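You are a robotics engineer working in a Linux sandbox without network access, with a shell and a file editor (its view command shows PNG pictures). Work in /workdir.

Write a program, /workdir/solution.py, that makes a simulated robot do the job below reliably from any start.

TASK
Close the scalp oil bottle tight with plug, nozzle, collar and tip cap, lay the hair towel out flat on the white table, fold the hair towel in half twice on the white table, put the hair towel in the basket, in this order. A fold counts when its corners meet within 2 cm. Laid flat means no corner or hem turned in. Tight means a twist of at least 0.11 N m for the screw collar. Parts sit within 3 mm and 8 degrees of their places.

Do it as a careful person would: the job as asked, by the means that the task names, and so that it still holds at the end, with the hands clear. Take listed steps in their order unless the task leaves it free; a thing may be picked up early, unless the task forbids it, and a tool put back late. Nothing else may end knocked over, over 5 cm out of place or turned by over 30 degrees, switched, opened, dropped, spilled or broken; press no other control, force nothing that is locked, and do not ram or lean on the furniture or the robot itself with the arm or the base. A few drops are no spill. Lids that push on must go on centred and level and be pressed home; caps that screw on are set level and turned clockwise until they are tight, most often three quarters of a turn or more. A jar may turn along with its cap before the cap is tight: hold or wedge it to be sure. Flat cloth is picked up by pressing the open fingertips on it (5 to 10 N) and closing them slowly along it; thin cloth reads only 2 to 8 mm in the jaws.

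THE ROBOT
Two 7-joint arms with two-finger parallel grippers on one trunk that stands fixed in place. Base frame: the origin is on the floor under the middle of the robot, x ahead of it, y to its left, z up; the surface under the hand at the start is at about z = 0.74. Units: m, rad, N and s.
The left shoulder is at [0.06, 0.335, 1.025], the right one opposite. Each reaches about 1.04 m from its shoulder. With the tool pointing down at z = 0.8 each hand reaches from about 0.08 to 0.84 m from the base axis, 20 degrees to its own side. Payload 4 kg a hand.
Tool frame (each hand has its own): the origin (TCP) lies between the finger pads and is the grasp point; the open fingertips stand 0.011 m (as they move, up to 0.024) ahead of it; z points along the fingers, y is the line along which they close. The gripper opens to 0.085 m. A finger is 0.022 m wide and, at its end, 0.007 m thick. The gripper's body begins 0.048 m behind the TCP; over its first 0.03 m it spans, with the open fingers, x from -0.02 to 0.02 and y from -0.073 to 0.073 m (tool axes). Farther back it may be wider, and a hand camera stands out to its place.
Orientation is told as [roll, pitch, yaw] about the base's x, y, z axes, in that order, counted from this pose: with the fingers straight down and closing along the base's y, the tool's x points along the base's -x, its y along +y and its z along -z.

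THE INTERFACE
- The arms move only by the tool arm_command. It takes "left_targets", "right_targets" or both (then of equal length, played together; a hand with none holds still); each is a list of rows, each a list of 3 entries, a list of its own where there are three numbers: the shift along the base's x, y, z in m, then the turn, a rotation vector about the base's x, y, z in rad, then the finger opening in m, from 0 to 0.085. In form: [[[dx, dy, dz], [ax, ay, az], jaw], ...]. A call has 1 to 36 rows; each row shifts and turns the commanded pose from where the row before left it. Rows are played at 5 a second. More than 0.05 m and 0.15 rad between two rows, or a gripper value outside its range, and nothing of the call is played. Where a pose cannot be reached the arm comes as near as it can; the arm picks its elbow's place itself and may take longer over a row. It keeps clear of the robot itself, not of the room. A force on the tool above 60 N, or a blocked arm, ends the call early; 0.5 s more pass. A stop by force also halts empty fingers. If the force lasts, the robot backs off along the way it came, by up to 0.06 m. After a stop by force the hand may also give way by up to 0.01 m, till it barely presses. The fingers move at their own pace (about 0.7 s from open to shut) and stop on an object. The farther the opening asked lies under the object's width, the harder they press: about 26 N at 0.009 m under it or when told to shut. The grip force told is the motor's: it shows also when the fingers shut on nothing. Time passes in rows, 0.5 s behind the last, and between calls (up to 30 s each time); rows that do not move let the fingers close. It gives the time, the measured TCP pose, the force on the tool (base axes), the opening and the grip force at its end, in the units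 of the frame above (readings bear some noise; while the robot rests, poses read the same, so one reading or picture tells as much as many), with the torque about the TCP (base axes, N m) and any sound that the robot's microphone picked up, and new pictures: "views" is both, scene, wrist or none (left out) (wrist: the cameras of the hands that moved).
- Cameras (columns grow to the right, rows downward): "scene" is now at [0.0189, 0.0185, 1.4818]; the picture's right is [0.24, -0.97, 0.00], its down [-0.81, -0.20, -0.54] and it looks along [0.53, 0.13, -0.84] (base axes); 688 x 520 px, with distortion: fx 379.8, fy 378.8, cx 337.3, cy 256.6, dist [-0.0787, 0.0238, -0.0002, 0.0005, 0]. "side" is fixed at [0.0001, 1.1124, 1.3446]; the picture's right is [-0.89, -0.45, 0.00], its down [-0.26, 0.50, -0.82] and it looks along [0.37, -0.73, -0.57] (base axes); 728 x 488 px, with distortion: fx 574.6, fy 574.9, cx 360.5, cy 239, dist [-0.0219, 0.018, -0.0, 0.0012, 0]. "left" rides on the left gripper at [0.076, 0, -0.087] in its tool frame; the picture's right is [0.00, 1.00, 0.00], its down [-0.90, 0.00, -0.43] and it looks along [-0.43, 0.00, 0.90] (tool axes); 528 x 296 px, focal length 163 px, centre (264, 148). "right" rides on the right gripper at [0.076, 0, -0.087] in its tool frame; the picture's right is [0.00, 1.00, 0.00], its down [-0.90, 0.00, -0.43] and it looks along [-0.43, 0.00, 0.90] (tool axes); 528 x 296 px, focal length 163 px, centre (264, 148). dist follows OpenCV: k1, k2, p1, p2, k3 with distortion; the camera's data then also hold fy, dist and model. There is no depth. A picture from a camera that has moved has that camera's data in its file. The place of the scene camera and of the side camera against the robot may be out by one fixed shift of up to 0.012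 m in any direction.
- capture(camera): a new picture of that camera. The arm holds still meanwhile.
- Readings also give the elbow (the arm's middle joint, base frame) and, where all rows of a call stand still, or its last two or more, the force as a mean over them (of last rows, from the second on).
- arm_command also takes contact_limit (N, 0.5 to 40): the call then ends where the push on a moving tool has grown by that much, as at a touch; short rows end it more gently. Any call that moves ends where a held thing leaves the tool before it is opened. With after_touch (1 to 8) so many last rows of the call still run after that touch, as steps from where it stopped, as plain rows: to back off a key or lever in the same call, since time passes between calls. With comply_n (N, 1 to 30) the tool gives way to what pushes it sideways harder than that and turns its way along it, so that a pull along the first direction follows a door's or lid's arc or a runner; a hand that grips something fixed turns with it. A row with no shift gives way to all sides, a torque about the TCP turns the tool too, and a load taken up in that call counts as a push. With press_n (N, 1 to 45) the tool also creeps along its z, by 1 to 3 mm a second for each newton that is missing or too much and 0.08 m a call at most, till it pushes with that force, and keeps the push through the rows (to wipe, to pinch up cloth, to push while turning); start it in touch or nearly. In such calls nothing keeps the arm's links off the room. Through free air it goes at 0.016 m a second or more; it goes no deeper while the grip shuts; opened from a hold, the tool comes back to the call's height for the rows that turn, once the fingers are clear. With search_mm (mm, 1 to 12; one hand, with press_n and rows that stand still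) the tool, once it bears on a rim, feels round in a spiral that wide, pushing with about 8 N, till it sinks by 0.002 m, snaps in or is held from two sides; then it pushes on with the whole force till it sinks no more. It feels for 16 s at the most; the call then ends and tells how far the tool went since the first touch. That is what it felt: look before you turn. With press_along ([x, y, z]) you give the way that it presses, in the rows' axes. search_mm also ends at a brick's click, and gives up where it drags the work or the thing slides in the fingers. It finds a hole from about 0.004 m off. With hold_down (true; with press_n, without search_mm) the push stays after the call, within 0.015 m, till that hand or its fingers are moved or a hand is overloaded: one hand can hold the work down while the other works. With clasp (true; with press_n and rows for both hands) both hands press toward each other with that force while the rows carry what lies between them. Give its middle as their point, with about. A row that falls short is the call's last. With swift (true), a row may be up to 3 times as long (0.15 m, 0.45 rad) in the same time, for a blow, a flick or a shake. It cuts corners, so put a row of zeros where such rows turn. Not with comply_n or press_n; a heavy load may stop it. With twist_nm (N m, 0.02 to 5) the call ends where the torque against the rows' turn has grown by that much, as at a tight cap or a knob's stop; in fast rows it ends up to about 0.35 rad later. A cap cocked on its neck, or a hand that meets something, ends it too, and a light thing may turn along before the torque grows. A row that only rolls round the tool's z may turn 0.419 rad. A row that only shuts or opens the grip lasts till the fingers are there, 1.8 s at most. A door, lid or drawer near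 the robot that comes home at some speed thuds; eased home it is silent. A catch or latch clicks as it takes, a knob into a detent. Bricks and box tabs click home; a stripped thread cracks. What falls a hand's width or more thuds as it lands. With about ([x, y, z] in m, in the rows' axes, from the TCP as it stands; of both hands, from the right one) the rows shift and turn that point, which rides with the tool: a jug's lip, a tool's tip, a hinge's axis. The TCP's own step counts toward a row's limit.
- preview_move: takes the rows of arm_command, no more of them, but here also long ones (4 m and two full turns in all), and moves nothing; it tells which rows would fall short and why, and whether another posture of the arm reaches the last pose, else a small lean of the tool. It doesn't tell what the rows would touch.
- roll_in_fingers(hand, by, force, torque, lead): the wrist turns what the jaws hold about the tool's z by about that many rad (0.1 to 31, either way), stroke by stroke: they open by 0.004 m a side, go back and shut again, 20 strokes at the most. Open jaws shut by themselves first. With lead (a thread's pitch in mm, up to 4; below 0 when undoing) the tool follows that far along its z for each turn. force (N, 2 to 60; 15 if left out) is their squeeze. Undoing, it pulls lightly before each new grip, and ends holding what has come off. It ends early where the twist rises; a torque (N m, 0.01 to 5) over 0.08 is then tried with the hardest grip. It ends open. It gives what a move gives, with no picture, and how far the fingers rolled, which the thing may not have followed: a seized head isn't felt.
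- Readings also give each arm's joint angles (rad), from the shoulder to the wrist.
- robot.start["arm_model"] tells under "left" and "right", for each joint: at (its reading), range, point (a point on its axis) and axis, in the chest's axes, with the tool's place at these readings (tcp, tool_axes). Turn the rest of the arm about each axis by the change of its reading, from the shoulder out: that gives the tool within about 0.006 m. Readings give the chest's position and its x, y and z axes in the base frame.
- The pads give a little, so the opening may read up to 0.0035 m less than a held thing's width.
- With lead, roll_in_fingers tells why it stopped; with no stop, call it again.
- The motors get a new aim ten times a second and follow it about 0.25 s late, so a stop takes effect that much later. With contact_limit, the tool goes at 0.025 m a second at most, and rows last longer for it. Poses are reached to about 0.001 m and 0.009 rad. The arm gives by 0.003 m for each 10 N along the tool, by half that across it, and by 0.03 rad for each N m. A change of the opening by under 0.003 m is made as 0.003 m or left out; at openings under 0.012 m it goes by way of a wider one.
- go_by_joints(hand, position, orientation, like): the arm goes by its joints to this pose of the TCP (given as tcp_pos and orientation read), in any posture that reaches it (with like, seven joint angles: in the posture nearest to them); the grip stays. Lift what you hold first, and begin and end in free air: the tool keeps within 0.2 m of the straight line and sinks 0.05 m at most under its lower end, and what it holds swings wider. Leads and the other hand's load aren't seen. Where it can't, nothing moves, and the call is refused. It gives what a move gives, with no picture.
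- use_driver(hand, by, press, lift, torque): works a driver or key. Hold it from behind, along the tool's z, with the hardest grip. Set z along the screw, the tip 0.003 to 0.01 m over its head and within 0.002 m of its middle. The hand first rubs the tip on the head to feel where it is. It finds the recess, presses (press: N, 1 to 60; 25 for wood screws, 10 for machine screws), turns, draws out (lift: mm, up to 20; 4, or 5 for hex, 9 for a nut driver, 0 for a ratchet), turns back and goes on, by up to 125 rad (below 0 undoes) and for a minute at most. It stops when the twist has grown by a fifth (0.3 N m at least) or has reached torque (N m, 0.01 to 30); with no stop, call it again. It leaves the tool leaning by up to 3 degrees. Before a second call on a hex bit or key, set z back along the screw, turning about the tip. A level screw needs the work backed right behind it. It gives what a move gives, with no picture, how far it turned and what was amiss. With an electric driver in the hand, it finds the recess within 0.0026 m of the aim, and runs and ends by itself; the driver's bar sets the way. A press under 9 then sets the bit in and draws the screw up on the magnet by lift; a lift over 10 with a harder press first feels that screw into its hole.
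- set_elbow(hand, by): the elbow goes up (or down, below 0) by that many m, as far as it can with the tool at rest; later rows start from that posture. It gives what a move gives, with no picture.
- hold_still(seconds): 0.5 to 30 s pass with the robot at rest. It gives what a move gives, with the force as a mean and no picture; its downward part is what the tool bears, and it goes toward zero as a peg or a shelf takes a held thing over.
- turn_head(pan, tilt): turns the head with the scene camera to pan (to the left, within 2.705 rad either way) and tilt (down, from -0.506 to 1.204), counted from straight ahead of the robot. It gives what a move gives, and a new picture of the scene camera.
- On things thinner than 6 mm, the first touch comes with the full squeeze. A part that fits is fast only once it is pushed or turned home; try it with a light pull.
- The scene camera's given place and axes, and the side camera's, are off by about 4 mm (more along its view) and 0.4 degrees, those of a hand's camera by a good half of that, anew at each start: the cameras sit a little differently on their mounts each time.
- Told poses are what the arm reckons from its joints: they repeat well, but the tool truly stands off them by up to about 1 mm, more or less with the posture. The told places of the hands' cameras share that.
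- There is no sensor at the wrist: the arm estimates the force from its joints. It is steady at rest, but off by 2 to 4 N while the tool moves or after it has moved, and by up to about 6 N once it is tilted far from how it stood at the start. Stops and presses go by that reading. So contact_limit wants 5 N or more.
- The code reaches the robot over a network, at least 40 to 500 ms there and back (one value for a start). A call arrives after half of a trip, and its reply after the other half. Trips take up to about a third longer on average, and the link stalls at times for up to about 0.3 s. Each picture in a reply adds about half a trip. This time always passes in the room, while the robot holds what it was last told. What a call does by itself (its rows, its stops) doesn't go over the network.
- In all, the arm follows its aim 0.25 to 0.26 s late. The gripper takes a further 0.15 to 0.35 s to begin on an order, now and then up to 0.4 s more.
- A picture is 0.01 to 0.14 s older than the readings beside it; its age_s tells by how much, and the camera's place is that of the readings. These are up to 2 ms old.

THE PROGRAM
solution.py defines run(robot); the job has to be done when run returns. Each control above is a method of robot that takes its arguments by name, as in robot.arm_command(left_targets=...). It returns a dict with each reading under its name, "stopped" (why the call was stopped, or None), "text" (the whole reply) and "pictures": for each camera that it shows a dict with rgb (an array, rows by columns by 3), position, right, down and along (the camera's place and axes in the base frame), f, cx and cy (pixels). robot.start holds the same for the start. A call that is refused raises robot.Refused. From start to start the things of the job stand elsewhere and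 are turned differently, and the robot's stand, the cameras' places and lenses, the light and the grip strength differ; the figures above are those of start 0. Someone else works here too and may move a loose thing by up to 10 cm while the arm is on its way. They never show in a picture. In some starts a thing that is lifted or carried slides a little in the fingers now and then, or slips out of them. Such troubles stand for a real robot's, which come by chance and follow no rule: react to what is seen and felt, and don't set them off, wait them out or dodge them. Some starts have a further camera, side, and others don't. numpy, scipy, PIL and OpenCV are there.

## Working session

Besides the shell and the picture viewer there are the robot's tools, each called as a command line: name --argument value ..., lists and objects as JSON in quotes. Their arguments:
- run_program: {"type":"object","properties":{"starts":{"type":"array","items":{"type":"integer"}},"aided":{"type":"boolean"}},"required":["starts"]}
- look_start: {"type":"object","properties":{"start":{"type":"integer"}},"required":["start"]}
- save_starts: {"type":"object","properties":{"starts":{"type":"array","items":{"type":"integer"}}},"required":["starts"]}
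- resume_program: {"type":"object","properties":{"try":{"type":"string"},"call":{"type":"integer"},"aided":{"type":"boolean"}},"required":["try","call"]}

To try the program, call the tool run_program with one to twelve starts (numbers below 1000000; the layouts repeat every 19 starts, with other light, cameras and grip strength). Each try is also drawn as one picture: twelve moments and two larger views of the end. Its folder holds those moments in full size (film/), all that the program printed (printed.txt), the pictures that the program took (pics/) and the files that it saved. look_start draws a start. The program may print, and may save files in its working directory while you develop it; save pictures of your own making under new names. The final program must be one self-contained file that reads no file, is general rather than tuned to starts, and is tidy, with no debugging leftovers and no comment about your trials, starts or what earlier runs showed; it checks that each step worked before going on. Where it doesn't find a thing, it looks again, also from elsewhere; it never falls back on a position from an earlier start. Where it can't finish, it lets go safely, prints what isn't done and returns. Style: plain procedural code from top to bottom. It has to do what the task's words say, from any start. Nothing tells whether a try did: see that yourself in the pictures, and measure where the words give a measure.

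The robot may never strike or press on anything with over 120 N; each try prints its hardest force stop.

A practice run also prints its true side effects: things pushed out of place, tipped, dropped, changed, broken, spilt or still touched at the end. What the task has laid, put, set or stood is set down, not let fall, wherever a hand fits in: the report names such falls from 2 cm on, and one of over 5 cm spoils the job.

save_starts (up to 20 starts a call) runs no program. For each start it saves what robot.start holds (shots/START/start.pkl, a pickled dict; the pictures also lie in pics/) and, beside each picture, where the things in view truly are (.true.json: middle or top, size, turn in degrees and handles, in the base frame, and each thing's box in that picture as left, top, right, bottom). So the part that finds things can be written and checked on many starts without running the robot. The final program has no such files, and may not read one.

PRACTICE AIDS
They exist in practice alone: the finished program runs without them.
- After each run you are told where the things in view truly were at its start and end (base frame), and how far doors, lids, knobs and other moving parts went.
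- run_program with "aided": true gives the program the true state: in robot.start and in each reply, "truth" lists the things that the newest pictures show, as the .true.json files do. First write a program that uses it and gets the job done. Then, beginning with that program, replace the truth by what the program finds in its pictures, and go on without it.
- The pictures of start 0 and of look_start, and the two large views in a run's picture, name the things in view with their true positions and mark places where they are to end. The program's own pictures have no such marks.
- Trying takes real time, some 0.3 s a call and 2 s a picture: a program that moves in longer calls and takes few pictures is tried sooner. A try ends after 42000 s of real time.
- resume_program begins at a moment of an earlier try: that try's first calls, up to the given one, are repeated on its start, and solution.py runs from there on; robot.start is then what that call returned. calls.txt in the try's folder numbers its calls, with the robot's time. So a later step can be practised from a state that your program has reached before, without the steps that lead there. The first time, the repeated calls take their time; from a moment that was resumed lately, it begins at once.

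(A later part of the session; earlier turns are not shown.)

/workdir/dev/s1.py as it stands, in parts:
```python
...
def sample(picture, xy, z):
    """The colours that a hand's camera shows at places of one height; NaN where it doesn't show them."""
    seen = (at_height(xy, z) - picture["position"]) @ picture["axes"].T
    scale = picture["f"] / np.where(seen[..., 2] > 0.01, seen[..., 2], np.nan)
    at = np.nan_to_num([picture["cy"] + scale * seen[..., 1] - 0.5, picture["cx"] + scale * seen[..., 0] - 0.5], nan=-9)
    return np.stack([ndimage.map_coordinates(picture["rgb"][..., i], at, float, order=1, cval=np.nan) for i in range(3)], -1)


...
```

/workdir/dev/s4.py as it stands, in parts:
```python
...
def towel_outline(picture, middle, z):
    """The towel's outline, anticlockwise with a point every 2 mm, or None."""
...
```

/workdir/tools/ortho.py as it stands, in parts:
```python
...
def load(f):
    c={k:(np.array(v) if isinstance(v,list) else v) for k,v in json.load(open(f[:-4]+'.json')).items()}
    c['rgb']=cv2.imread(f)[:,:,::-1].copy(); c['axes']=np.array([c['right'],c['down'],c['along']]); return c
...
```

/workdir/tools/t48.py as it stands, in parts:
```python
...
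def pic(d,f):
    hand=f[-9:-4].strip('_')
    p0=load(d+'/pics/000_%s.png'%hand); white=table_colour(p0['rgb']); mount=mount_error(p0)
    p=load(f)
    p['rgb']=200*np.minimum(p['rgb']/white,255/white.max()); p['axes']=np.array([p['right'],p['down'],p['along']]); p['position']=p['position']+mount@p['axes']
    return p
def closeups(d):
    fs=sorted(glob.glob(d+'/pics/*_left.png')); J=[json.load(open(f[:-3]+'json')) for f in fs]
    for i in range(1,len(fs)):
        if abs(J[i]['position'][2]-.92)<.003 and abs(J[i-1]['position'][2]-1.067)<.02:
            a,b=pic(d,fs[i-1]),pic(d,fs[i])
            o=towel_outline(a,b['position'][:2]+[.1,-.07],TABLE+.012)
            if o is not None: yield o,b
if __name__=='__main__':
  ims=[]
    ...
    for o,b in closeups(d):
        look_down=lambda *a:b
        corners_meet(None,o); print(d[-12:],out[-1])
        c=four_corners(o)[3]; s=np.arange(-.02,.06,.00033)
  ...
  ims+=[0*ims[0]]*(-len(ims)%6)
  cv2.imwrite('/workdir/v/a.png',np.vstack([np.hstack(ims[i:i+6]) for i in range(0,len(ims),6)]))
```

run_program --starts '[224,225,226,227,228,229,230,231,232,233,234,235]'

```text
start 224: the program ran to its end; ended at 520 s after 164 calls; force stops 0; side effects: none; picture: runs/071_start224/film.png
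truly, at the start (base frame, m): scalp oil bottle middle [0.548, 0.555, 0.794], turned -101.0 degrees; nozzle middle [0.474, 0.54, 0.763], turned -101.0 degrees; drip plug middle [0.485, 0.597, 0.753], turned -101.0 degrees; screw collar middle [0.413, 0.554, 0.753], turned -101.0 degrees; tip cap middle [0.426, 0.609, 0.752], turned -101.0 degrees; hair towel middle [0.529, 0.264, 0.766], its own corners [[0.596, 0.336, 0.743], [0.527, 0.278, 0.743], [0.398, 0.339, 0.743], [0.573, 0.216, 0.783]], 20% lying open; white table top [0.665, 0.272, 0.74], turned 90.0 degrees; towel basket top [0.495, -0.088, 0.744], turned -90.0 degrees; basket middle [0.495, -0.088, 0.762], turned -90.0 degrees; small yellow tray middle [0.489, 0.567, 0.745], turned -101.0 degrees; mini blender base middle [0.739, -0.003, 0.782], turned -90.0 degrees
truly, at the end (base frame, m): scalp oil bottle middle [0.549, 0.558, 0.794], turned -100.0 degrees; nozzle middle [0.55, 0.558, 0.865], turned -169.0 degrees; drip plug middle [0.549, 0.558, 0.844], turned 111.0 degrees; screw collar middle [0.549, 0.558, 0.843], turned -158.0 degrees; tip cap middle [0.55, 0.558, 0.883], turned -100.0 degrees; hair towel middle [0.492, -0.106, 0.757], its own corners [[0.392, -0.021, 0.755], [0.397, -0.024, 0.751], [0.398, -0.042, 0.747], [0.392, -0.025, 0.766]], 27% lying open; white table top [0.665, 0.272, 0.74], turned 90.0 degrees; towel basket top [0.495, -0.088, 0.744], turned -90.0 degrees; small yellow tray middle [0.489, 0.567, 0.745], turned -101.0 degrees; basket middle [0.495, -0.088, 0.762], turned -90.0 degrees; mini blender base middle [0.739, -0.003, 0.782], turned -90.0 degrees; yellow t-shirt middle [0.722, 0.533, 0.772], its own corners (two of the hem, then the upper outer ends) [[0.801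, 0.538, 0.741], [0.729, 0.529, 0.741], [0.673, 0.631, 0.741], [0.777, 0.456, 0.741]], the middle of its top edge [0.638, 0.556, 0.745], 21% lying open
The job is done.

start 225: the program ran to its end; ended at 632 s after 183 calls; force stops 0; side effects: none; picture: runs/071_start225/film.png
truly, at the start (base frame, m): scalp oil bottle middle [0.516, 0.475, 0.794], turned -85.0 degrees; nozzle middle [0.449, 0.439, 0.763], turned -85.0 degrees; drip plug middle [0.444, 0.497, 0.753], turned -85.0 degrees; screw collar middle [0.387, 0.435, 0.753], turned -85.0 degrees; tip cap middle [0.384, 0.491, 0.752], turned -85.0 degrees; hair towel middle [0.529, 0.164, 0.766], its own corners [[0.596, 0.236, 0.743], [0.527, 0.178, 0.743], [0.398, 0.239, 0.743], [0.573, 0.116, 0.783]], 20% lying open; white table top [0.665, 0.172, 0.74], turned 90.0 degrees; towel basket top [0.495, -0.188, 0.744], turned -90.0 degrees; small yellow tray middle [0.456, 0.47, 0.745], turned -85.0 degrees; basket middle [0.495, -0.188, 0.762], turned -90.0 degrees
truly, at the end (base frame, m): scalp oil bottle middle [0.516, 0.475, 0.794], turned -82.0 degrees; nozzle middle [0.516, 0.475, 0.865], turned -174.0 degrees; drip plug middle [0.516, 0.475, 0.844], turned 21.0 degrees; screw collar middle [0.516, 0.475, 0.843], turned -163.0 degrees; tip cap middle [0.516, 0.475, 0.883], turned -98.0 degrees; hair towel middle [0.5, -0.189, 0.755], its own corners [[0.401, -0.108, 0.756], [0.4, -0.111, 0.75], [0.395, -0.123, 0.747], [0.399, -0.12, 0.764]], 27% lying open; white table top [0.665, 0.172, 0.74], turned 90.0 degrees; towel basket top [0.495, -0.188, 0.744], turned -90.0 degrees; small yellow tray middle [0.456, 0.47, 0.745], turned -85.0 degrees; basket middle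 [0.495, -0.188, 0.762], turned -90.0 degrees; mini blender base middle [0.739, -0.103, 0.782], turned -90.0 degrees; yellow t-shirt middle [0.722, 0.432, 0.771], its own corners (two of the hem, then the upper outer ends) [[0.801, 0.437, 0.741], [0.729, 0.429, 0.741], [0.673, 0.531, 0.741], [0.777, 0.356, 0.741]], the middle of its top edge [0.638, 0.456, 0.745], 21% lying open
The job is done.

start 226: the program ran to its end; ended at 607 s after 175 calls; force stops 0; side effects: none; picture: runs/071_start226/film.png
truly, at the start (base frame, m): scalp oil bottle middle [0.614, 0.529, 0.794], turned -92.0 degrees; nozzle middle [0.543, 0.501, 0.763], turned -92.0 degrees; drip plug middle [0.544, 0.559, 0.753], turned -92.0 degrees; screw collar middle [0.481, 0.505, 0.753], turned -92.0 degrees; tip cap middle [0.484, 0.561, 0.752], turned -92.0 degrees; hair towel middle [0.629, 0.214, 0.766], its own corners [[0.696, 0.286, 0.743], [0.627, 0.228, 0.743], [0.498, 0.289, 0.743], [0.673, 0.166, 0.783]], 20% lying open; white table top [0.765, 0.222, 0.74], turned 90.0 degrees; towel basket top [0.595, -0.138, 0.744], turned -90.0 degrees; small yellow tray middle [0.554, 0.531, 0.745], turned -92.0 degrees; basket middle [0.595, -0.138, 0.762], turned -90.0 degrees
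truly, at the end (base frame, m): scalp oil bottle middle [0.613, 0.529, 0.794], turned -90.0 degrees; nozzle middle [0.613, 0.529, 0.865], turned -172.0 degrees; drip plug middle [0.613, 0.529, 0.844], turned -161.0 degrees; screw collar middle [0.613, 0.529, 0.843], turned -148.0 degrees; tip cap middle [0.613, 0.529, 0.883], turned -96.0 degrees; hair towel middle [0.593, -0.155, 0.758], its own corners [[0.496, -0.072, 0.754], [0.496, -0.077, 0.75], [0.502, -0.09, 0.747], [0.495, -0.077, 0.762]], 27% lying open; white table top [0.765, 0.222, 0.74], turned 90.0 degrees; towel basket top [0.595, -0.138, 0.744], turned -90.0 degrees; small yellow tray middle [0.556, 0.534, 0.745], turned -92.0 degrees; basket middle [0.595, -0.138, 0.762], turned -90.0 degrees; mini blender base middle [0.839, -0.053, 0.782], turned -90.0 degrees
The job is done.

start 227: the program ran to its end; ended at 551 s after 176 calls; force stops 0; side effects: none; picture: runs/071_start227/film.png
truly, at the start (base frame, m): scalp oil bottle middle [0.552, 0.437, 0.794], turned -80.0 degrees; nozzle middle [0.488, 0.395, 0.763], turned -80.0 degrees; drip plug middle [0.478, 0.452, 0.753], turned -80.0 degrees; screw collar middle [0.427, 0.386, 0.753], turned -80.0 degrees; tip cap middle [0.419, 0.441, 0.752], turned -80.0 degrees; hair towel middle [0.529, 0.114, 0.766], its own corners [[0.596, 0.186, 0.743], [0.527, 0.128, 0.743], [0.398, 0.189, 0.743], [0.573, 0.066, 0.783]], 20% lying open; white table top [0.665, 0.122, 0.74], turned 90.0 degrees; towel basket top [0.495, -0.238, 0.744], turned -90.0 degrees; small yellow tray middle [0.493, 0.427, 0.745], turned -80.0 degrees; basket middle [0.495, -0.238, 0.762], turned -90.0 degrees
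truly, at the end (base frame, m): scalp oil bottle middle [0.552, 0.437, 0.794], turned -81.0 degrees; nozzle middle [0.552, 0.437, 0.865], turned 151.0 degrees; drip plug middle [0.552, 0.437, 0.844], turned -160.0 degrees; screw collar middle [0.552, 0.437, 0.843], turned 86.0 degrees; tip cap middle [0.552, 0.437, 0.883], turned -79.0 degrees; hair towel middle [0.494, -0.239, 0.755], its own corners [[0.392, -0.16, 0.756], [0.392, -0.161, 0.747], [0.386, -0.175, 0.747], [0.391, -0.177, 0.767]], 27% lying open; white table top [0.665, 0.122, 0.74], turned 90.0 degrees; towel basket top [0.495, -0.238, 0.744], turned -90.0 degrees; small yellow tray middle [0.493, 0.426, 0.745], turned -80.0 degrees; basket middle [0.495, -0.238, 0.762], turned -90.0 degrees; mini blender base middle [0.739, -0.153, 0.782], turned -90.0 degrees; yellow t-shirt middle [0.722, 0.383, 0.772], its own corners (two of the hem, then the upper outer ends) [[0.801, 0.388, 0.741], [0.729, 0.379, 0.741], [0.673, 0.481, 0.741], [0.777, 0.306, 0.741]], the middle of its top edge [0.638, 0.406, 0.745], 21% lying open
The job is done.

start 228: the program ran to its end; ended at 530 s after 169 calls; force stops 0; side effects: none; picture: runs/071_start228/film.png
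truly, at the start (base frame, m): scalp oil bottle middle [0.564, 0.478, 0.794], turned -93.0 degrees; nozzle middle [0.492, 0.452, 0.763], turned -93.0 degrees; drip plug middle [0.496, 0.51, 0.753], turned -93.0 degrees; screw collar middle [0.43, 0.457, 0.753], turned -93.0 degrees; tip cap middle [0.436, 0.513, 0.752], turned -93.0 degrees; hair towel middle [0.529, 0.164, 0.766], its own corners [[0.596, 0.236, 0.743], [0.527, 0.178, 0.743], [0.398, 0.239, 0.743], [0.573, 0.116, 0.783]], 20% lying open; white table top [0.665, 0.172, 0.74], turned 90.0 degrees; towel basket top [0.495, -0.188, 0.744], turned -90.0 degrees; basket middle [0.495, -0.188, 0.762], turned -90.0 degrees; small yellow tray middle [0.504, 0.481, 0.745], turned -93.0 degrees
truly, at the end (base frame, m): scalp oil bottle middle [0.563, 0.479, 0.794], turned -94.0 degrees; nozzle middle [0.563, 0.478, 0.865], turned -174.0 degrees; drip plug middle [0.563, 0.479, 0.844], turned -162.0 degrees; screw collar middle [0.563, 0.479, 0.843], turned -152.0 degrees; tip cap middle [0.563, 0.478, 0.883], turned -95.0 degrees; hair towel middle [0.498, -0.191, 0.755], its own corners [[0.393, -0.116, 0.758], [0.393, -0.113, 0.75], [0.392, -0.128, 0.747], [0.393, -0.13, 0.767]], 27% lying open; white table top [0.665, 0.172, 0.74], turned 90.0 degrees; towel basket top [0.495, -0.188, 0.744], turned -90.0 degrees; small yellow tray middle [0.504, 0.481, 0.745], turned -93.0 degrees; basket middle [0.495, -0.188, 0.762], turned -90.0 degrees; mini blender base middle [0.739, -0.103, 0.782], turned -90.0 degrees; yellow t-shirt middle [0.722, 0.433, 0.772], its own corners (two of the hem, then the upper outer ends) [[0.801, 0.438, 0.741], [0.729, 0.429, 0.741], [0.673, 0.531, 0.741], [0.777, 0.356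, 0.741]], the middle of its top edge [0.638, 0.456, 0.745], 21% lying open
The job is done.

start 229: the program ran to its end; ended at 534 s after 171 calls; force stops 0; side effects: none; picture: runs/071_start229/film.png
truly, at the start (base frame, m): scalp oil bottle middle [0.496, 0.367, 0.794], turned -94.0 degrees; nozzle middle [0.424, 0.342, 0.763], turned -94.0 degrees; drip plug middle [0.428, 0.399, 0.753], turned -94.0 degrees; screw collar middle [0.362, 0.348, 0.753], turned -94.0 degrees; tip cap middle [0.368, 0.404, 0.752], turned -94.0 degrees; hair towel middle [0.529, 0.064, 0.766], its own corners [[0.596, 0.136, 0.743], [0.527, 0.078, 0.743], [0.398, 0.139, 0.743], [0.573, 0.016, 0.783]], 20% lying open; white table top [0.665, 0.072, 0.74], turned 90.0 degrees; towel basket top [0.495, -0.288, 0.744], turned -90.0 degrees; small yellow tray middle [0.436, 0.371, 0.745], turned -94.0 degrees; yellow t-shirt middle [0.722, 0.333, 0.772], its own corners (two of the hem, then the upper outer ends) [[0.801, 0.338, 0.741], [0.729, 0.329, 0.741], [0.673, 0.431, 0.741], [0.777, 0.256, 0.741]], the middle of its top edge [0.638, 0.356, 0.745], 21% lying open; basket middle [0.495, -0.288, 0.762], turned -90.0 degrees
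truly, at the end (base frame, m): scalp oil bottle middle [0.495, 0.367, 0.794], turned -93.0 degrees; nozzle middle [0.496, 0.367, 0.865], turned -166.0 degrees; drip plug middle [0.495, 0.367, 0.844], turned 106.0 degrees; screw collar middle [0.495, 0.367, 0.843], turned 128.0 degrees; tip cap middle [0.496, 0.367, 0.883], turned -94.0 degrees; hair towel middle [0.502, -0.293, 0.755], its own corners [[0.398, -0.216, 0.757], [0.4, -0.216, 0.751], [0.398, -0.23, 0.747], [0.399, -0.228, 0.77]], 27% lying open; white table top [0.665, 0.072, 0.74], turned 90.0 degrees; towel basket top [0.495, -0.288, 0.744], turned -90.0 degrees; small yellow tray middle [0.436, 0.371, 0.745], turned -94.0 degrees; basket middle [0.495, -0.288, 0.762], turned -90.0 degrees; mini blender base middle [0.739, -0.203, 0.782], turned -90.0 degrees; yellow t-shirt middle [0.722, 0.332, 0.771], its own corners (two of the hem, then the upper outer ends) [[0.801, 0.338, 0.741], [0.729, 0.329, 0.741], [0.673, 0.431, 0.741], [0.777, 0.256, 0.741]], the middle of its top edge [0.638, 0.356, 0.745], 21% lying open
The job is done.

start 230: the program ran to its end; ended at 568 s after 177 calls; force stops 0; side effects: none; picture: runs/071_start230/film.png
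truly, at the start (base frame, m): scalp oil bottle middle [0.469, 0.514, 0.794], turned -94.0 degrees; nozzle middle [0.397, 0.489, 0.763], turned -94.0 degrees; drip plug middle [0.401, 0.547, 0.753], turned -94.0 degrees; screw collar middle [0.336, 0.495, 0.753], turned -94.0 degrees; tip cap middle [0.341, 0.551, 0.752], turned -94.0 degrees; hair towel middle [0.479, 0.214, 0.766], its own corners [[0.546, 0.286, 0.743], [0.477, 0.228, 0.743], [0.348, 0.289, 0.743], [0.523, 0.166, 0.783]], 20% lying open; white table top [0.615, 0.222, 0.74], turned 90.0 degrees; towel basket top [0.445, -0.138, 0.744], turned -90.0 degrees; small yellow tray middle [0.409, 0.518, 0.745], turned -94.0 degrees; basket middle [0.445, -0.138, 0.762], turned -90.0 degrees; yellow t-shirt middle [0.672, 0.483, 0.772], its own corners (two of the hem, then the upper outer ends) [[0.751, 0.487, 0.741], [0.679, 0.479, 0.741], [0.623, 0.581, 0.741], [0.727, 0.406, 0.741]], the middle of its top edge [0.588, 0.506, 0.745], 21% lying open
truly, at the end (base frame, m): scalp oil bottle middle [0.469, 0.515, 0.794], turned -95.0 degrees; nozzle middle [0.47, 0.515, 0.865], turned 175.0 degrees; drip plug middle [0.469, 0.515, 0.844], turned 24.0 degrees; screw collar middle [0.469, 0.515, 0.843], turned -155.0 degrees; tip cap middle [0.47, 0.515, 0.883], turned -94.0 degrees; hair towel middle [0.444, -0.14, 0.755], its own corners [[0.346, -0.062, 0.757], [0.342, -0.063, 0.749], [0.337, -0.071, 0.747], [0.344, -0.077, 0.765]], 27% lying open; white table top [0.615, 0.222, 0.74], turned 90.0 degrees; towel basket top [0.445, -0.138, 0.744], turned -90.0 degrees; small yellow tray middle [0.409, 0.518, 0.745], turned -94.0 degrees; basket middle [0.445, -0.138, 0.762], turned -90.0 degrees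; yellow t-shirt middle [0.672, 0.483, 0.772], its own corners (two of the hem, then the upper outer ends) [[0.751, 0.487, 0.741], [0.679, 0.479, 0.741], [0.623, 0.581, 0.741], [0.727, 0.406, 0.741]], the middle of its top edge [0.588, 0.506, 0.745], 21% lying open; mini blender base middle [0.689, -0.053, 0.782], turned -90.0 degrees
The job is done.

start 231: the program ran to its end; ended at 600 s after 181 calls; force stops 0; side effects: none; picture: runs/071_start231/film.png
truly, at the start (base frame, m): scalp oil bottle middle [0.544, 0.415, 0.794], turned -101.0 degrees; nozzle middle [0.47, 0.398, 0.763], turned -101.0 degrees; drip plug middle [0.481, 0.455, 0.753], turned -101.0 degrees; screw collar middle [0.409, 0.412, 0.753], turned -101.0 degrees; tip cap middle [0.422, 0.466, 0.752], turned -101.0 degrees; hair towel middle [0.529, 0.114, 0.766], its own corners [[0.596, 0.186, 0.743], [0.527, 0.128, 0.743], [0.398, 0.189, 0.743], [0.573, 0.066, 0.783]], 20% lying open; white table top [0.665, 0.122, 0.74], turned 90.0 degrees; towel basket top [0.495, -0.238, 0.744], turned -90.0 degrees; small yellow tray middle [0.485, 0.426, 0.745], turned -101.0 degrees; yellow t-shirt middle [0.722, 0.383, 0.772], its own corners (two of the hem, then the upper outer ends) [[0.801, 0.387, 0.741], [0.729, 0.379, 0.741], [0.673, 0.481, 0.741], [0.777, 0.306, 0.741]], the middle of its top edge [0.638, 0.406, 0.745], 21% lying open; basket middle [0.495, -0.238, 0.762], turned -90.0 degrees
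truly, at the end (base frame, m): scalp oil bottle middle [0.546, 0.413, 0.794], turned -98.0 degrees; nozzle middle [0.546, 0.413, 0.865], turned -156.0 degrees; drip plug middle [0.546, 0.413, 0.844], turned -155.0 degrees; screw collar middle [0.546, 0.413, 0.843], turned -156.0 degrees; tip cap middle [0.546, 0.413, 0.883], turned -100.0 degrees; hair towel middle [0.502, -0.239, 0.755], its own corners [[0.402, -0.161, 0.757], [0.401, -0.161, 0.748], [0.395, -0.173, 0.747], [0.402, -0.176, 0.769]], 27% lying open; white table top [0.665, 0.122, 0.74], turned 90.0 degrees; towel basket top [0.495, -0.238, 0.744], turned -90.0 degrees; small yellow tray middle [0.485, 0.426, 0.745], turned -101.0 degrees; basket middle [0.495, -0.238, 0.762], turned -90.0 degrees; mini blender base middle [0.739, -0.153, 0.782], turned -90.0 degrees; yellow t-shirt middle [0.722, 0.383, 0.772], its own corners (two of the hem, then the upper outer ends) [[0.801, 0.387, 0.741], [0.729, 0.379, 0.741], [0.673, 0.481, 0.741], [0.777, 0.306, 0.741]], the middle of its top edge [0.638, 0.406, 0.745], 21% lying open
The job is done.

start 232: the program ran to its end; ended at 569 s after 176 calls; force stops 0; side effects: none; picture: runs/071_start232/film.png
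truly, at the start (base frame, m): scalp oil bottle middle [0.519, 0.526, 0.794], turned -94.0 degrees; nozzle middle [0.446, 0.501, 0.763], turned -94.0 degrees; drip plug middle [0.451, 0.559, 0.753], turned -94.0 degrees; screw collar middle [0.385, 0.508, 0.753], turned -94.0 degrees; tip cap middle [0.391, 0.564, 0.752], turned -94.0 degrees; hair towel middle [0.529, 0.214, 0.766], its own corners [[0.596, 0.286, 0.743], [0.527, 0.228, 0.743], [0.398, 0.289, 0.743], [0.573, 0.166, 0.783]], 20% lying open; white table top [0.665, 0.222, 0.74], turned 90.0 degrees; towel basket top [0.495, -0.138, 0.744], turned -90.0 degrees; small yellow tray middle [0.459, 0.53, 0.745], turned -94.0 degrees; basket middle [0.495, -0.138, 0.762], turned -90.0 degrees
truly, at the end (base frame, m): scalp oil bottle middle [0.518, 0.527, 0.794], turned -98.0 degrees; nozzle middle [0.519, 0.527, 0.865], turned -163.0 degrees; drip plug middle [0.518, 0.527, 0.844], turned 25.0 degrees; screw collar middle [0.518, 0.527, 0.843], turned -162.0 degrees; tip cap middle [0.519, 0.527, 0.883], turned -94.0 degrees; hair towel middle [0.495, -0.144, 0.756], its own corners [[0.401, -0.063, 0.758], [0.398, -0.059, 0.747], [0.392, -0.072, 0.747], [0.402, -0.063, 0.764]], 27% lying open; white table top [0.665, 0.222, 0.74], turned 90.0 degrees; towel basket top [0.495, -0.138, 0.744], turned -90.0 degrees; small yellow tray middle [0.459, 0.53, 0.745], turned -94.0 degrees; basket middle [0.495, -0.138, 0.762], turned -90.0 degrees; mini blender base middle [0.739, -0.053, 0.782], turned -90.0 degrees; yellow t-shirt middle [0.722, 0.483, 0.772], its own corners (two of the hem, then the upper outer ends) [[0.801, 0.487, 0.741], [0.729, 0.479, 0.741], [0.673, 0.581, 0.741], [0.777, 0.406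, 0.741]], the middle of its top edge [0.638, 0.506, 0.745], 21% lying open
The job is done.

start 233: the program ran to its end; ended at 1083 s after 340 calls; force stops 0; side effects: none; picture: runs/071_start233/film.png
truly, at the start (base frame, m): scalp oil bottle middle [0.56, 0.626, 0.794], turned -64.0 degrees; nozzle middle [0.51, 0.569, 0.763], turned -64.0 degrees; drip plug middle [0.485, 0.621, 0.753], turned -64.0 degrees; screw collar middle [0.453, 0.544, 0.753], turned -64.0 degrees; tip cap middle [0.431, 0.595, 0.752], turned -64.0 degrees; hair towel middle [0.579, 0.264, 0.766], its own corners [[0.646, 0.336, 0.743], [0.577, 0.278, 0.743], [0.448, 0.339, 0.743], [0.623, 0.216, 0.783]], 20% lying open; white table top [0.715, 0.272, 0.74], turned 90.0 degrees; towel basket top [0.545, -0.088, 0.744], turned -90.0 degrees; small yellow tray middle [0.506, 0.6, 0.745], turned -64.0 degrees; basket middle [0.545, -0.088, 0.762], turned -90.0 degrees
truly, at the end (base frame, m): scalp oil bottle middle [0.559, 0.624, 0.794], turned -62.0 degrees; nozzle middle [0.559, 0.624, 0.865], turned -162.0 degrees; drip plug middle [0.559, 0.624, 0.844], turned 145.0 degrees; screw collar middle [0.559, 0.624, 0.843], turned -133.0 degrees; tip cap middle [0.559, 0.624, 0.883], turned -63.0 degrees; hair towel middle [0.533, -0.112, 0.758], its own corners [[0.445, -0.037, 0.747], [0.436, -0.035, 0.765], [0.441, -0.02, 0.752], [0.44, -0.031, 0.75]], 27% lying open; white table top [0.715, 0.272, 0.74], turned 90.0 degrees; towel basket top [0.545, -0.088, 0.744], turned -90.0 degrees; small yellow tray middle [0.506, 0.6, 0.745], turned -64.0 degrees; basket middle [0.545, -0.088, 0.762], turned -90.0 degrees; mini blender base middle [0.789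, -0.003, 0.782], turned -90.0 degrees; yellow t-shirt middle [0.772, 0.533, 0.772], its own corners (two of the hem, then the upper outer ends) [[0.851, 0.538, 0.741], [0.779, 0.529, 0.741], [0.723, 0.631, 0.741], [0.827, 0.456, 0.741]], the middle of its top edge [0.688, 0.556, 0.745], 21% lying open
The job is done.

start 234: the program ran to its end; ended at 550 s after 165 calls; force stops 0; side effects: none; picture: runs/071_start234/film.png
truly, at the start (base frame, m): scalp oil bottle middle [0.557, 0.481, 0.794], turned -91.0 degrees; nozzle middle [0.487, 0.452, 0.763], turned -91.0 degrees; drip plug middle [0.488, 0.51, 0.753], turned -91.0 degrees; screw collar middle [0.425, 0.455, 0.753], turned -91.0 degrees; tip cap middle [0.428, 0.511, 0.752], turned -91.0 degrees; hair towel middle [0.529, 0.164, 0.766], its own corners [[0.596, 0.236, 0.743], [0.527, 0.178, 0.743], [0.398, 0.239, 0.743], [0.573, 0.116, 0.783]], 20% lying open; white table top [0.665, 0.172, 0.74], turned 90.0 degrees; towel basket top [0.495, -0.188, 0.744], turned -90.0 degrees; small yellow tray middle [0.497, 0.482, 0.745], turned -91.0 degrees; basket middle [0.495, -0.188, 0.762], turned -90.0 degrees; yellow t-shirt middle [0.722, 0.433, 0.772], its own corners (two of the hem, then the upper outer ends) [[0.801, 0.437, 0.741], [0.729, 0.429, 0.741], [0.673, 0.531, 0.741], [0.777, 0.356, 0.741]], the middle of its top edge [0.638, 0.456, 0.745], 21% lying open
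truly, at the end (base frame, m): scalp oil bottle middle [0.556, 0.479, 0.794], turned -89.0 degrees; nozzle middle [0.555, 0.479, 0.865], turned -172.0 degrees; drip plug middle [0.556, 0.479, 0.844], turned 29.0 degrees; screw collar middle [0.556, 0.479, 0.843], turned -171.0 degrees; tip cap middle [0.555, 0.479, 0.883], turned -92.0 degrees; hair towel middle [0.499, -0.2, 0.756], its own corners [[0.406, -0.113, 0.76], [0.407, -0.11, 0.747], [0.415, -0.121, 0.747], [0.397, -0.126, 0.763]], 27% lying open; white table top [0.665, 0.172, 0.74], turned 90.0 degrees; towel basket top [0.495, -0.188, 0.744], turned -90.0 degrees; small yellow tray middle [0.497, 0.482, 0.745], turned -91.0 degrees; basket middle [0.495, -0.188, 0.762], turned -90.0 degrees; mini blender base middle [0.739, -0.103, 0.782], turned -90.0 degrees; yellow t-shirt middle [0.722, 0.433, 0.772], its own corners (two of the hem, then the upper outer ends) [[0.801, 0.437, 0.741], [0.729, 0.429, 0.741], [0.673, 0.531, 0.741], [0.777, 0.356, 0.741]], the middle of its top edge [0.638, 0.456, 0.745], 21% lying open
The job is done.

start 235: the program ran to its end; ended at 733 s after 213 calls; force stops 0; side effects: none; picture: runs/071_start235/film.png
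truly, at the start (base frame, m): scalp oil bottle middle [0.492, 0.481, 0.794], turned -86.0 degrees; nozzle middle [0.424, 0.446, 0.763], turned -86.0 degrees; drip plug middle [0.42, 0.503, 0.753], turned -86.0 degrees; screw collar middle [0.362, 0.443, 0.753], turned -86.0 degrees; tip cap middle [0.36, 0.499, 0.752], turned -86.0 degrees; hair towel middle [0.479, 0.164, 0.766], its own corners [[0.546, 0.236, 0.743], [0.477, 0.178, 0.743], [0.348, 0.239, 0.743], [0.523, 0.116, 0.783]], 20% lying open; white table top [0.615, 0.172, 0.74], turned 90.0 degrees; towel basket top [0.445, -0.188, 0.744], turned -90.0 degrees; small yellow tray middle [0.432, 0.476, 0.745], turned -86.0 degrees; yellow t-shirt middle [0.672, 0.433, 0.772], its own corners (two of the hem, then the upper outer ends) [[0.751, 0.437, 0.741], [0.679, 0.429, 0.741], [0.623, 0.531, 0.741], [0.727, 0.356, 0.741]], the middle of its top edge [0.588, 0.456, 0.745], 21% lying open; basket middle [0.445, -0.188, 0.762], turned -90.0 degrees; leaflet middle [0.874, 0.412, 0.873], turned -90.0 degrees; mini blender base middle [0.689, -0.103, 0.782], turned -90.0 degrees
truly, at the end (base frame, m): scalp oil bottle middle [0.49, 0.48, 0.794], turned -84.0 degrees; nozzle middle [0.49, 0.48, 0.865], turned -166.0 degrees; drip plug middle [0.49, 0.48, 0.844], turned -154.0 degrees; screw collar middle [0.49, 0.48, 0.843], turned -154.0 degrees; tip cap middle [0.49, 0.48, 0.883], turned -89.0 degrees; hair towel middle [0.449, -0.19, 0.755], its own corners [[0.348, -0.113, 0.758], [0.349, -0.113, 0.747], [0.343, -0.126, 0.747], [0.347, -0.128, 0.764]], 27% lying open; white table top [0.615, 0.172, 0.74], turned 90.0 degrees; towel basket top [0.445, -0.188, 0.744], turned -90.0 degrees; small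 yellow tray middle [0.432, 0.476, 0.745], turned -86.0 degrees; basket middle [0.445, -0.188, 0.762], turned -90.0 degrees; yellow t-shirt middle [0.672, 0.433, 0.772], its own corners (two of the hem, then the upper outer ends) [[0.751, 0.437, 0.741], [0.679, 0.429, 0.741], [0.623, 0.531, 0.741], [0.727, 0.356, 0.741]], the middle of its top edge [0.588, 0.456, 0.745], 21% lying open; mini blender base middle [0.689, -0.103, 0.782], turned -90.0 degrees
The job is done.
```

```bash
cd /workdir; cmp solution.py dev/solution_071.py && cmp solution.py runs/071_start224/solution.py && echo "same as run 071"; cat > tools/t52.py <<'EOF'
import numpy as np
C={224:[[392,-21,755],[397,-24,751],[398,-42,747],[392,-25,766]],
225:[[401,-108,756],[400,-111,750],[395,-123,747],[399,-120,764]],
226:[[496,-72,754],[496,-77,750],[502,-90,747],[495,-77,762]],
227:[[392,-160,756],[392,-161,747],[386,-175,747],[391,-177,767]],
228:[[393,-116,758],[393,-113,750],[392,-128,747],[393,-130,767]],
229:[[398,-216,757],[400,-216,751],[398,-230,747],[399,-228,770]],
230:[[346,-62,757],[342,-63,749],[337,-71,747],[344,-77,765]],
231:[[402,-161,757],[401,-161,748],[395,-173,747],[402,-176,769]],
232:[[401,-63,758],[398,-59,747],[392,-72,747],[402,-63,764]],
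233:[[445,-37,747],[436,-35,765],[441,-20,752],[440,-31,750]],
234:[[406,-113,760],[407,-110,747],[415,-121,747],[397,-126,763]],
235:[[348,-113,758],[349,-113,747],[343,-126,747],[347,-128,764]]}
for k,c in C.items():
    c=np.array(c,float); print(k,'in plan %.1f'%np.linalg.norm(c[:,None,:2]-c[:,:2],axis=2).max(),' with height %.1f'%np.linalg.norm(c[:,None]-c,axis=2).max())
EOF
python3 tools/t52.py; sed -i 's/look_down=lambda \*a:b$/look_down=lambda *a:b; _,_,far,near=four_corners(o); ow=(unit(near-far),-across(unit(near-far)))/; s/corners_meet(None,o); print(d\[-12:\],out\[-1\])/st=top_corner(None,near,ow)[1]; print(d[-12:],out[-1],round(st*1000,1))/' tools/t48.py; python3 tools/t48.py 071
```

```text
same as run 071
224 in plan 21.8  with height 26.2
225 in plan 16.2  with height 18.5
226 in plan 19.0  with height 21.0
227 in plan 17.0  with height 25.6
228 in plan 17.0  with height 24.0
229 in plan 14.1  with height 23.1
230 in plan 15.1  with height 21.4
231 in plan 15.0  with height 25.8
232 in plan 14.3  with height 21.7
233 in plan 17.5  with height 20.5
234 in plan 18.9  with height 24.7
235 in plan 15.1  with height 22.8
071_start224 ('STAGGER [12.0, 2.5]',) 12.3
071_start225 ('STAGGER [12.0, 14.5]',) 18.8
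071_start225 ('STAGGER [10.0, 12.5]',) 16.0
071_start226 ('STAGGER [6.0, 10.5]',) 12.1
071_start227 ('STAGGER [6.5, 19.0]',) 20.1
071_start227 ('STAGGER [5.5, 17.0]',) 17.9
071_start227 ('STAGGER [3.5, 17.5]',) 17.8
071_start228 ('STAGGER [2.5, 14.0]',) 14.2
071_start229 ('STAGGER [14.5, 13.5]',) 19.8
071_start229 ('STAGGER [10.5, 11.0]',) 15.2
071_start230 ('STAGGER [5.0, 21.5]',) 22.1
071_start230 ('STAGGER [3.5, 19.0]',) 19.3
071_start230 ('STAGGER [3.0, 18.5]',) 18.7
071_start231 ('STAGGER [10.0, 17.0]',) 19.7
071_start231 ('STAGGER [8.5, 14.5]',) 16.8
071_start232 ('STAGGER [1.0, 8.0]',) 8.1
071_start233 ('STAGGER [0.0, 20.5]',) 20.5
071_start233 ('STAGGER [1.0, 17.5]',) 17.5
071_start233 ('STAGGER [1.0, 17.0]',) 17.0
071_start233 ('STAGGER [1.0, 24.0]',) 24.0
071_start233 ('STAGGER [1.0, 19.0]',) 19.0
071_start233 ('STAGGER [1.0, 19.0]',) 19.0
071_start234 ('STAGGER [-0.0, 16.0]',) 16.0
071_start235 ('STAGGER [12.5, 18.0]',) 21.9
071_start235 ('STAGGER [9.0, 16.0]',) 18.4
071_start235 ('STAGGER [7.0, 15.5]',) 17.0
```

View /workdir/runs/071_start233/film.png

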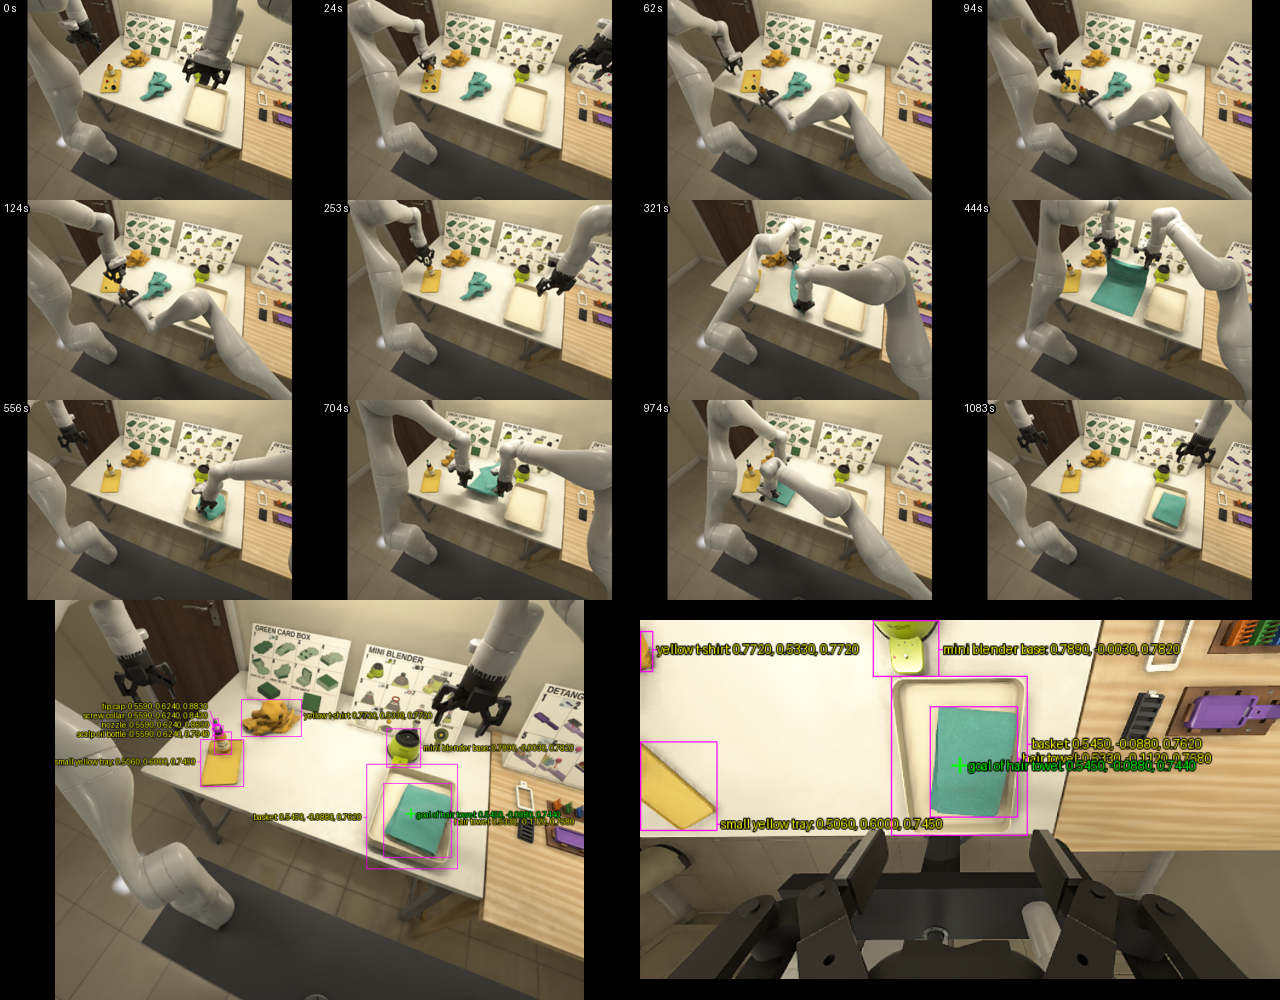

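```bash
cd /workdir; cat > tools/t53.py <<'EOF'
# per try: the last flat look, the last look after fold 2, and counts of looks
import sys,glob,json,numpy as np
sys.argv=['x']; exec(open('/workdir/tools/t48.py').read().split("if __name__")[0])
def rect(p,mid,z,size,n=200):
    s=np.linspace(size/2,-size/2,n)
    return np.nan_to_num(sample(p,np.stack(np.meshgrid(mid[0]+s,mid[1]+s,indexing='ij'),-1),z)).clip(0,255).astype(np.uint8)[...,::-1].copy()
top,bot=[],[]
for d in sorted(glob.glob('/workdir/runs/071_start*')):
    fs=sorted(glob.glob(d+'/pics/*_left.png')); J=[json.load(open(f[:-3]+'json')) for f in fs]
    z=np.array([j['position'][2] for j in J])
    flat=[f for f,h in zip(fs,z) if abs(h-1.207)<.02]; once=[f for f,h in zip(fs,z) if abs(h-1.107)<.012]; twice=[f for f,h in zip(fs,z) if abs(h-1.067)<.012]
    calls=open(d+'/calls.txt').read()
    first=int(flat[0].split('/')[-1][:3])
    print(d[-3:],'pics before towel',first,'flat looks',len(flat),'once',len(once),'twice',len(twice),'rolls',calls.count('roll_in'),'joints',calls.count('go_by'))
    for f,out_,zz,size in ((flat[-1],top,.744,.56),(twice[-1],bot,.752,.34)):
        p=pic(d,f); o=towel_outline(p,p['position'][:2]-[0,.08],zz); im=rect(p,o.mean(0),zz,size)
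        cv2.putText(im,d[-3:],(2,12),0,.45,(0,0,255)); out_.append(im)
cv2.imwrite('/workdir/v/a.png',np.vstack([np.hstack(r[i:i+6]) for r in (top,bot) for i in (0,6)]))
d='/workdir/runs/071_start233'
fs=sorted(glob.glob(d+'/pics/*_*.png')); J=[json.load(open(f[:-3]+'json')) for f in fs]
k=[i for i,(f,j) in enumerate(zip(fs,J)) if 'left' in f and abs(j['position'][2]-.92)<.003 and abs(J[i-1]['position'][2]-1.067)<.2]
k=[i for i in k if int(fs[i].split('/')[-1][:3])>35]
k3=[i for n,i in enumerate(k) if n+1==len(k) or k[n+1]-i>8][0]
ims=[]
for f in [f for f in fs[k3:] if 'right' in f][:9]:
    im=cv2.imread(f); cv2.putText(im,f.split('/')[-1],(2,14),0,.5,(0,0,255)); ims.append(cv2.resize(im,None,fx=.8,fy=.8))
cv2.imwrite('/workdir/v/b.png',np.vstack([np.hstack(ims[i:i+3]) for i in (0,3,6)]))
EOF
timeout 200 python3 tools/t53.py
```

```text
224 pics before towel 108 flat looks 5 once 3 twice 1 rolls 1 joints 2
225 pics before towel 0 flat looks 7 once 3 twice 2 rolls 1 joints 2
226 pics before towel 123 flat looks 5 once 3 twice 1 rolls 1 joints 2
227 pics before towel 0 flat looks 6 once 3 twice 3 rolls 2 joints 2
228 pics before towel 0 flat looks 6 once 3 twice 1 rolls 1 joints 2
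229 pics before towel 105 flat looks 5 once 3 twice 2 rolls 1 joints 2
230 pics before towel 109 flat looks 5 once 3 twice 3 rolls 1 joints 2
231 pics before towel 121 flat looks 5 once 4 twice 2 rolls 1 joints 2
232 pics before towel 0 flat looks 7 once 3 twice 1 rolls 1 joints 2
233 pics before towel 117 flat looks 14 once 9 twice 7 rolls 1 joints 2
234 pics before towel 109 flat looks 5 once 4 twice 1 rolls 1 joints 2
235 pics before towel 112 flat looks 8 once 3 twice 3 rolls 1 joints 2
```

View /workdir/v/a.png

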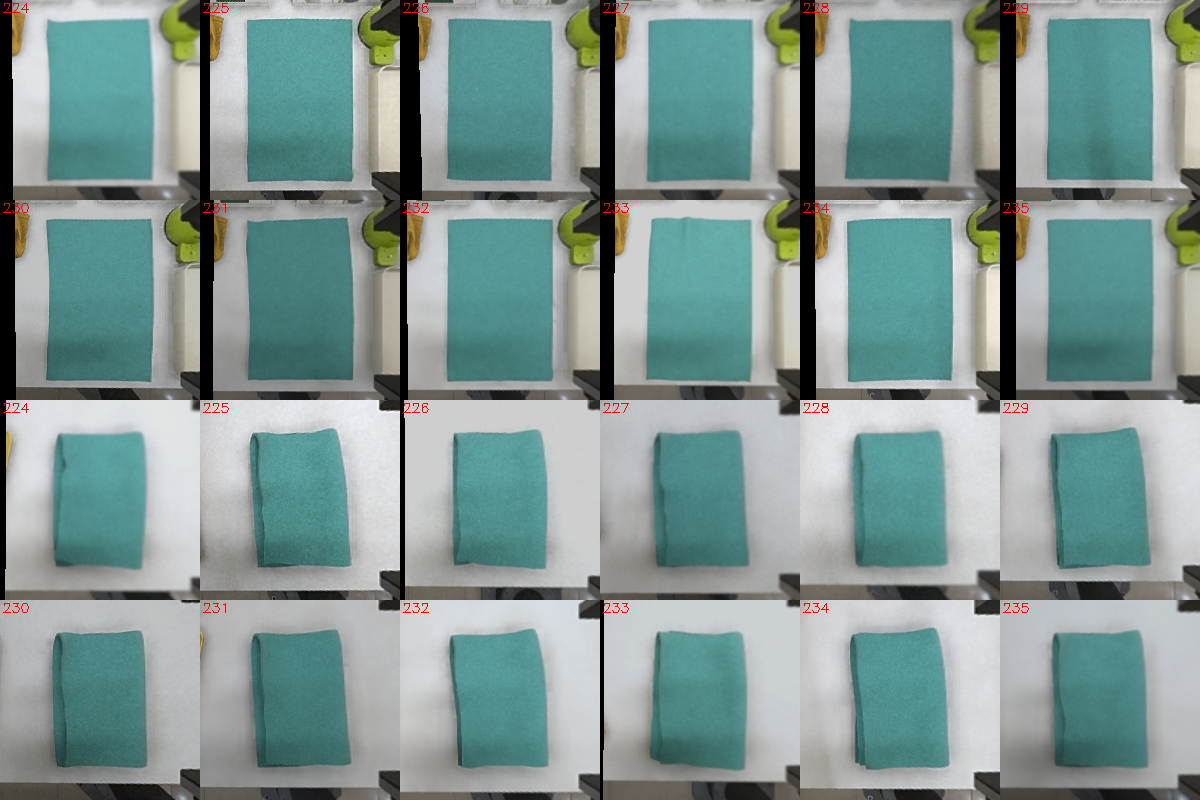

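View /workdir/v/b.png

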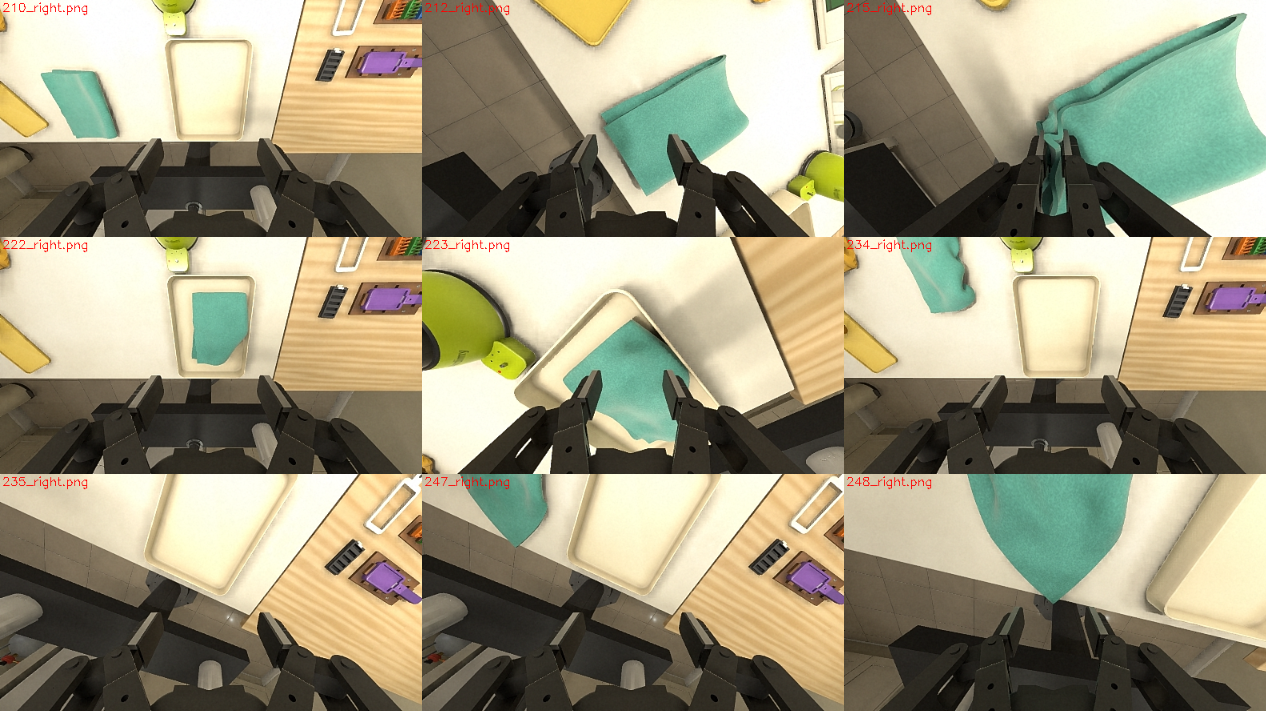

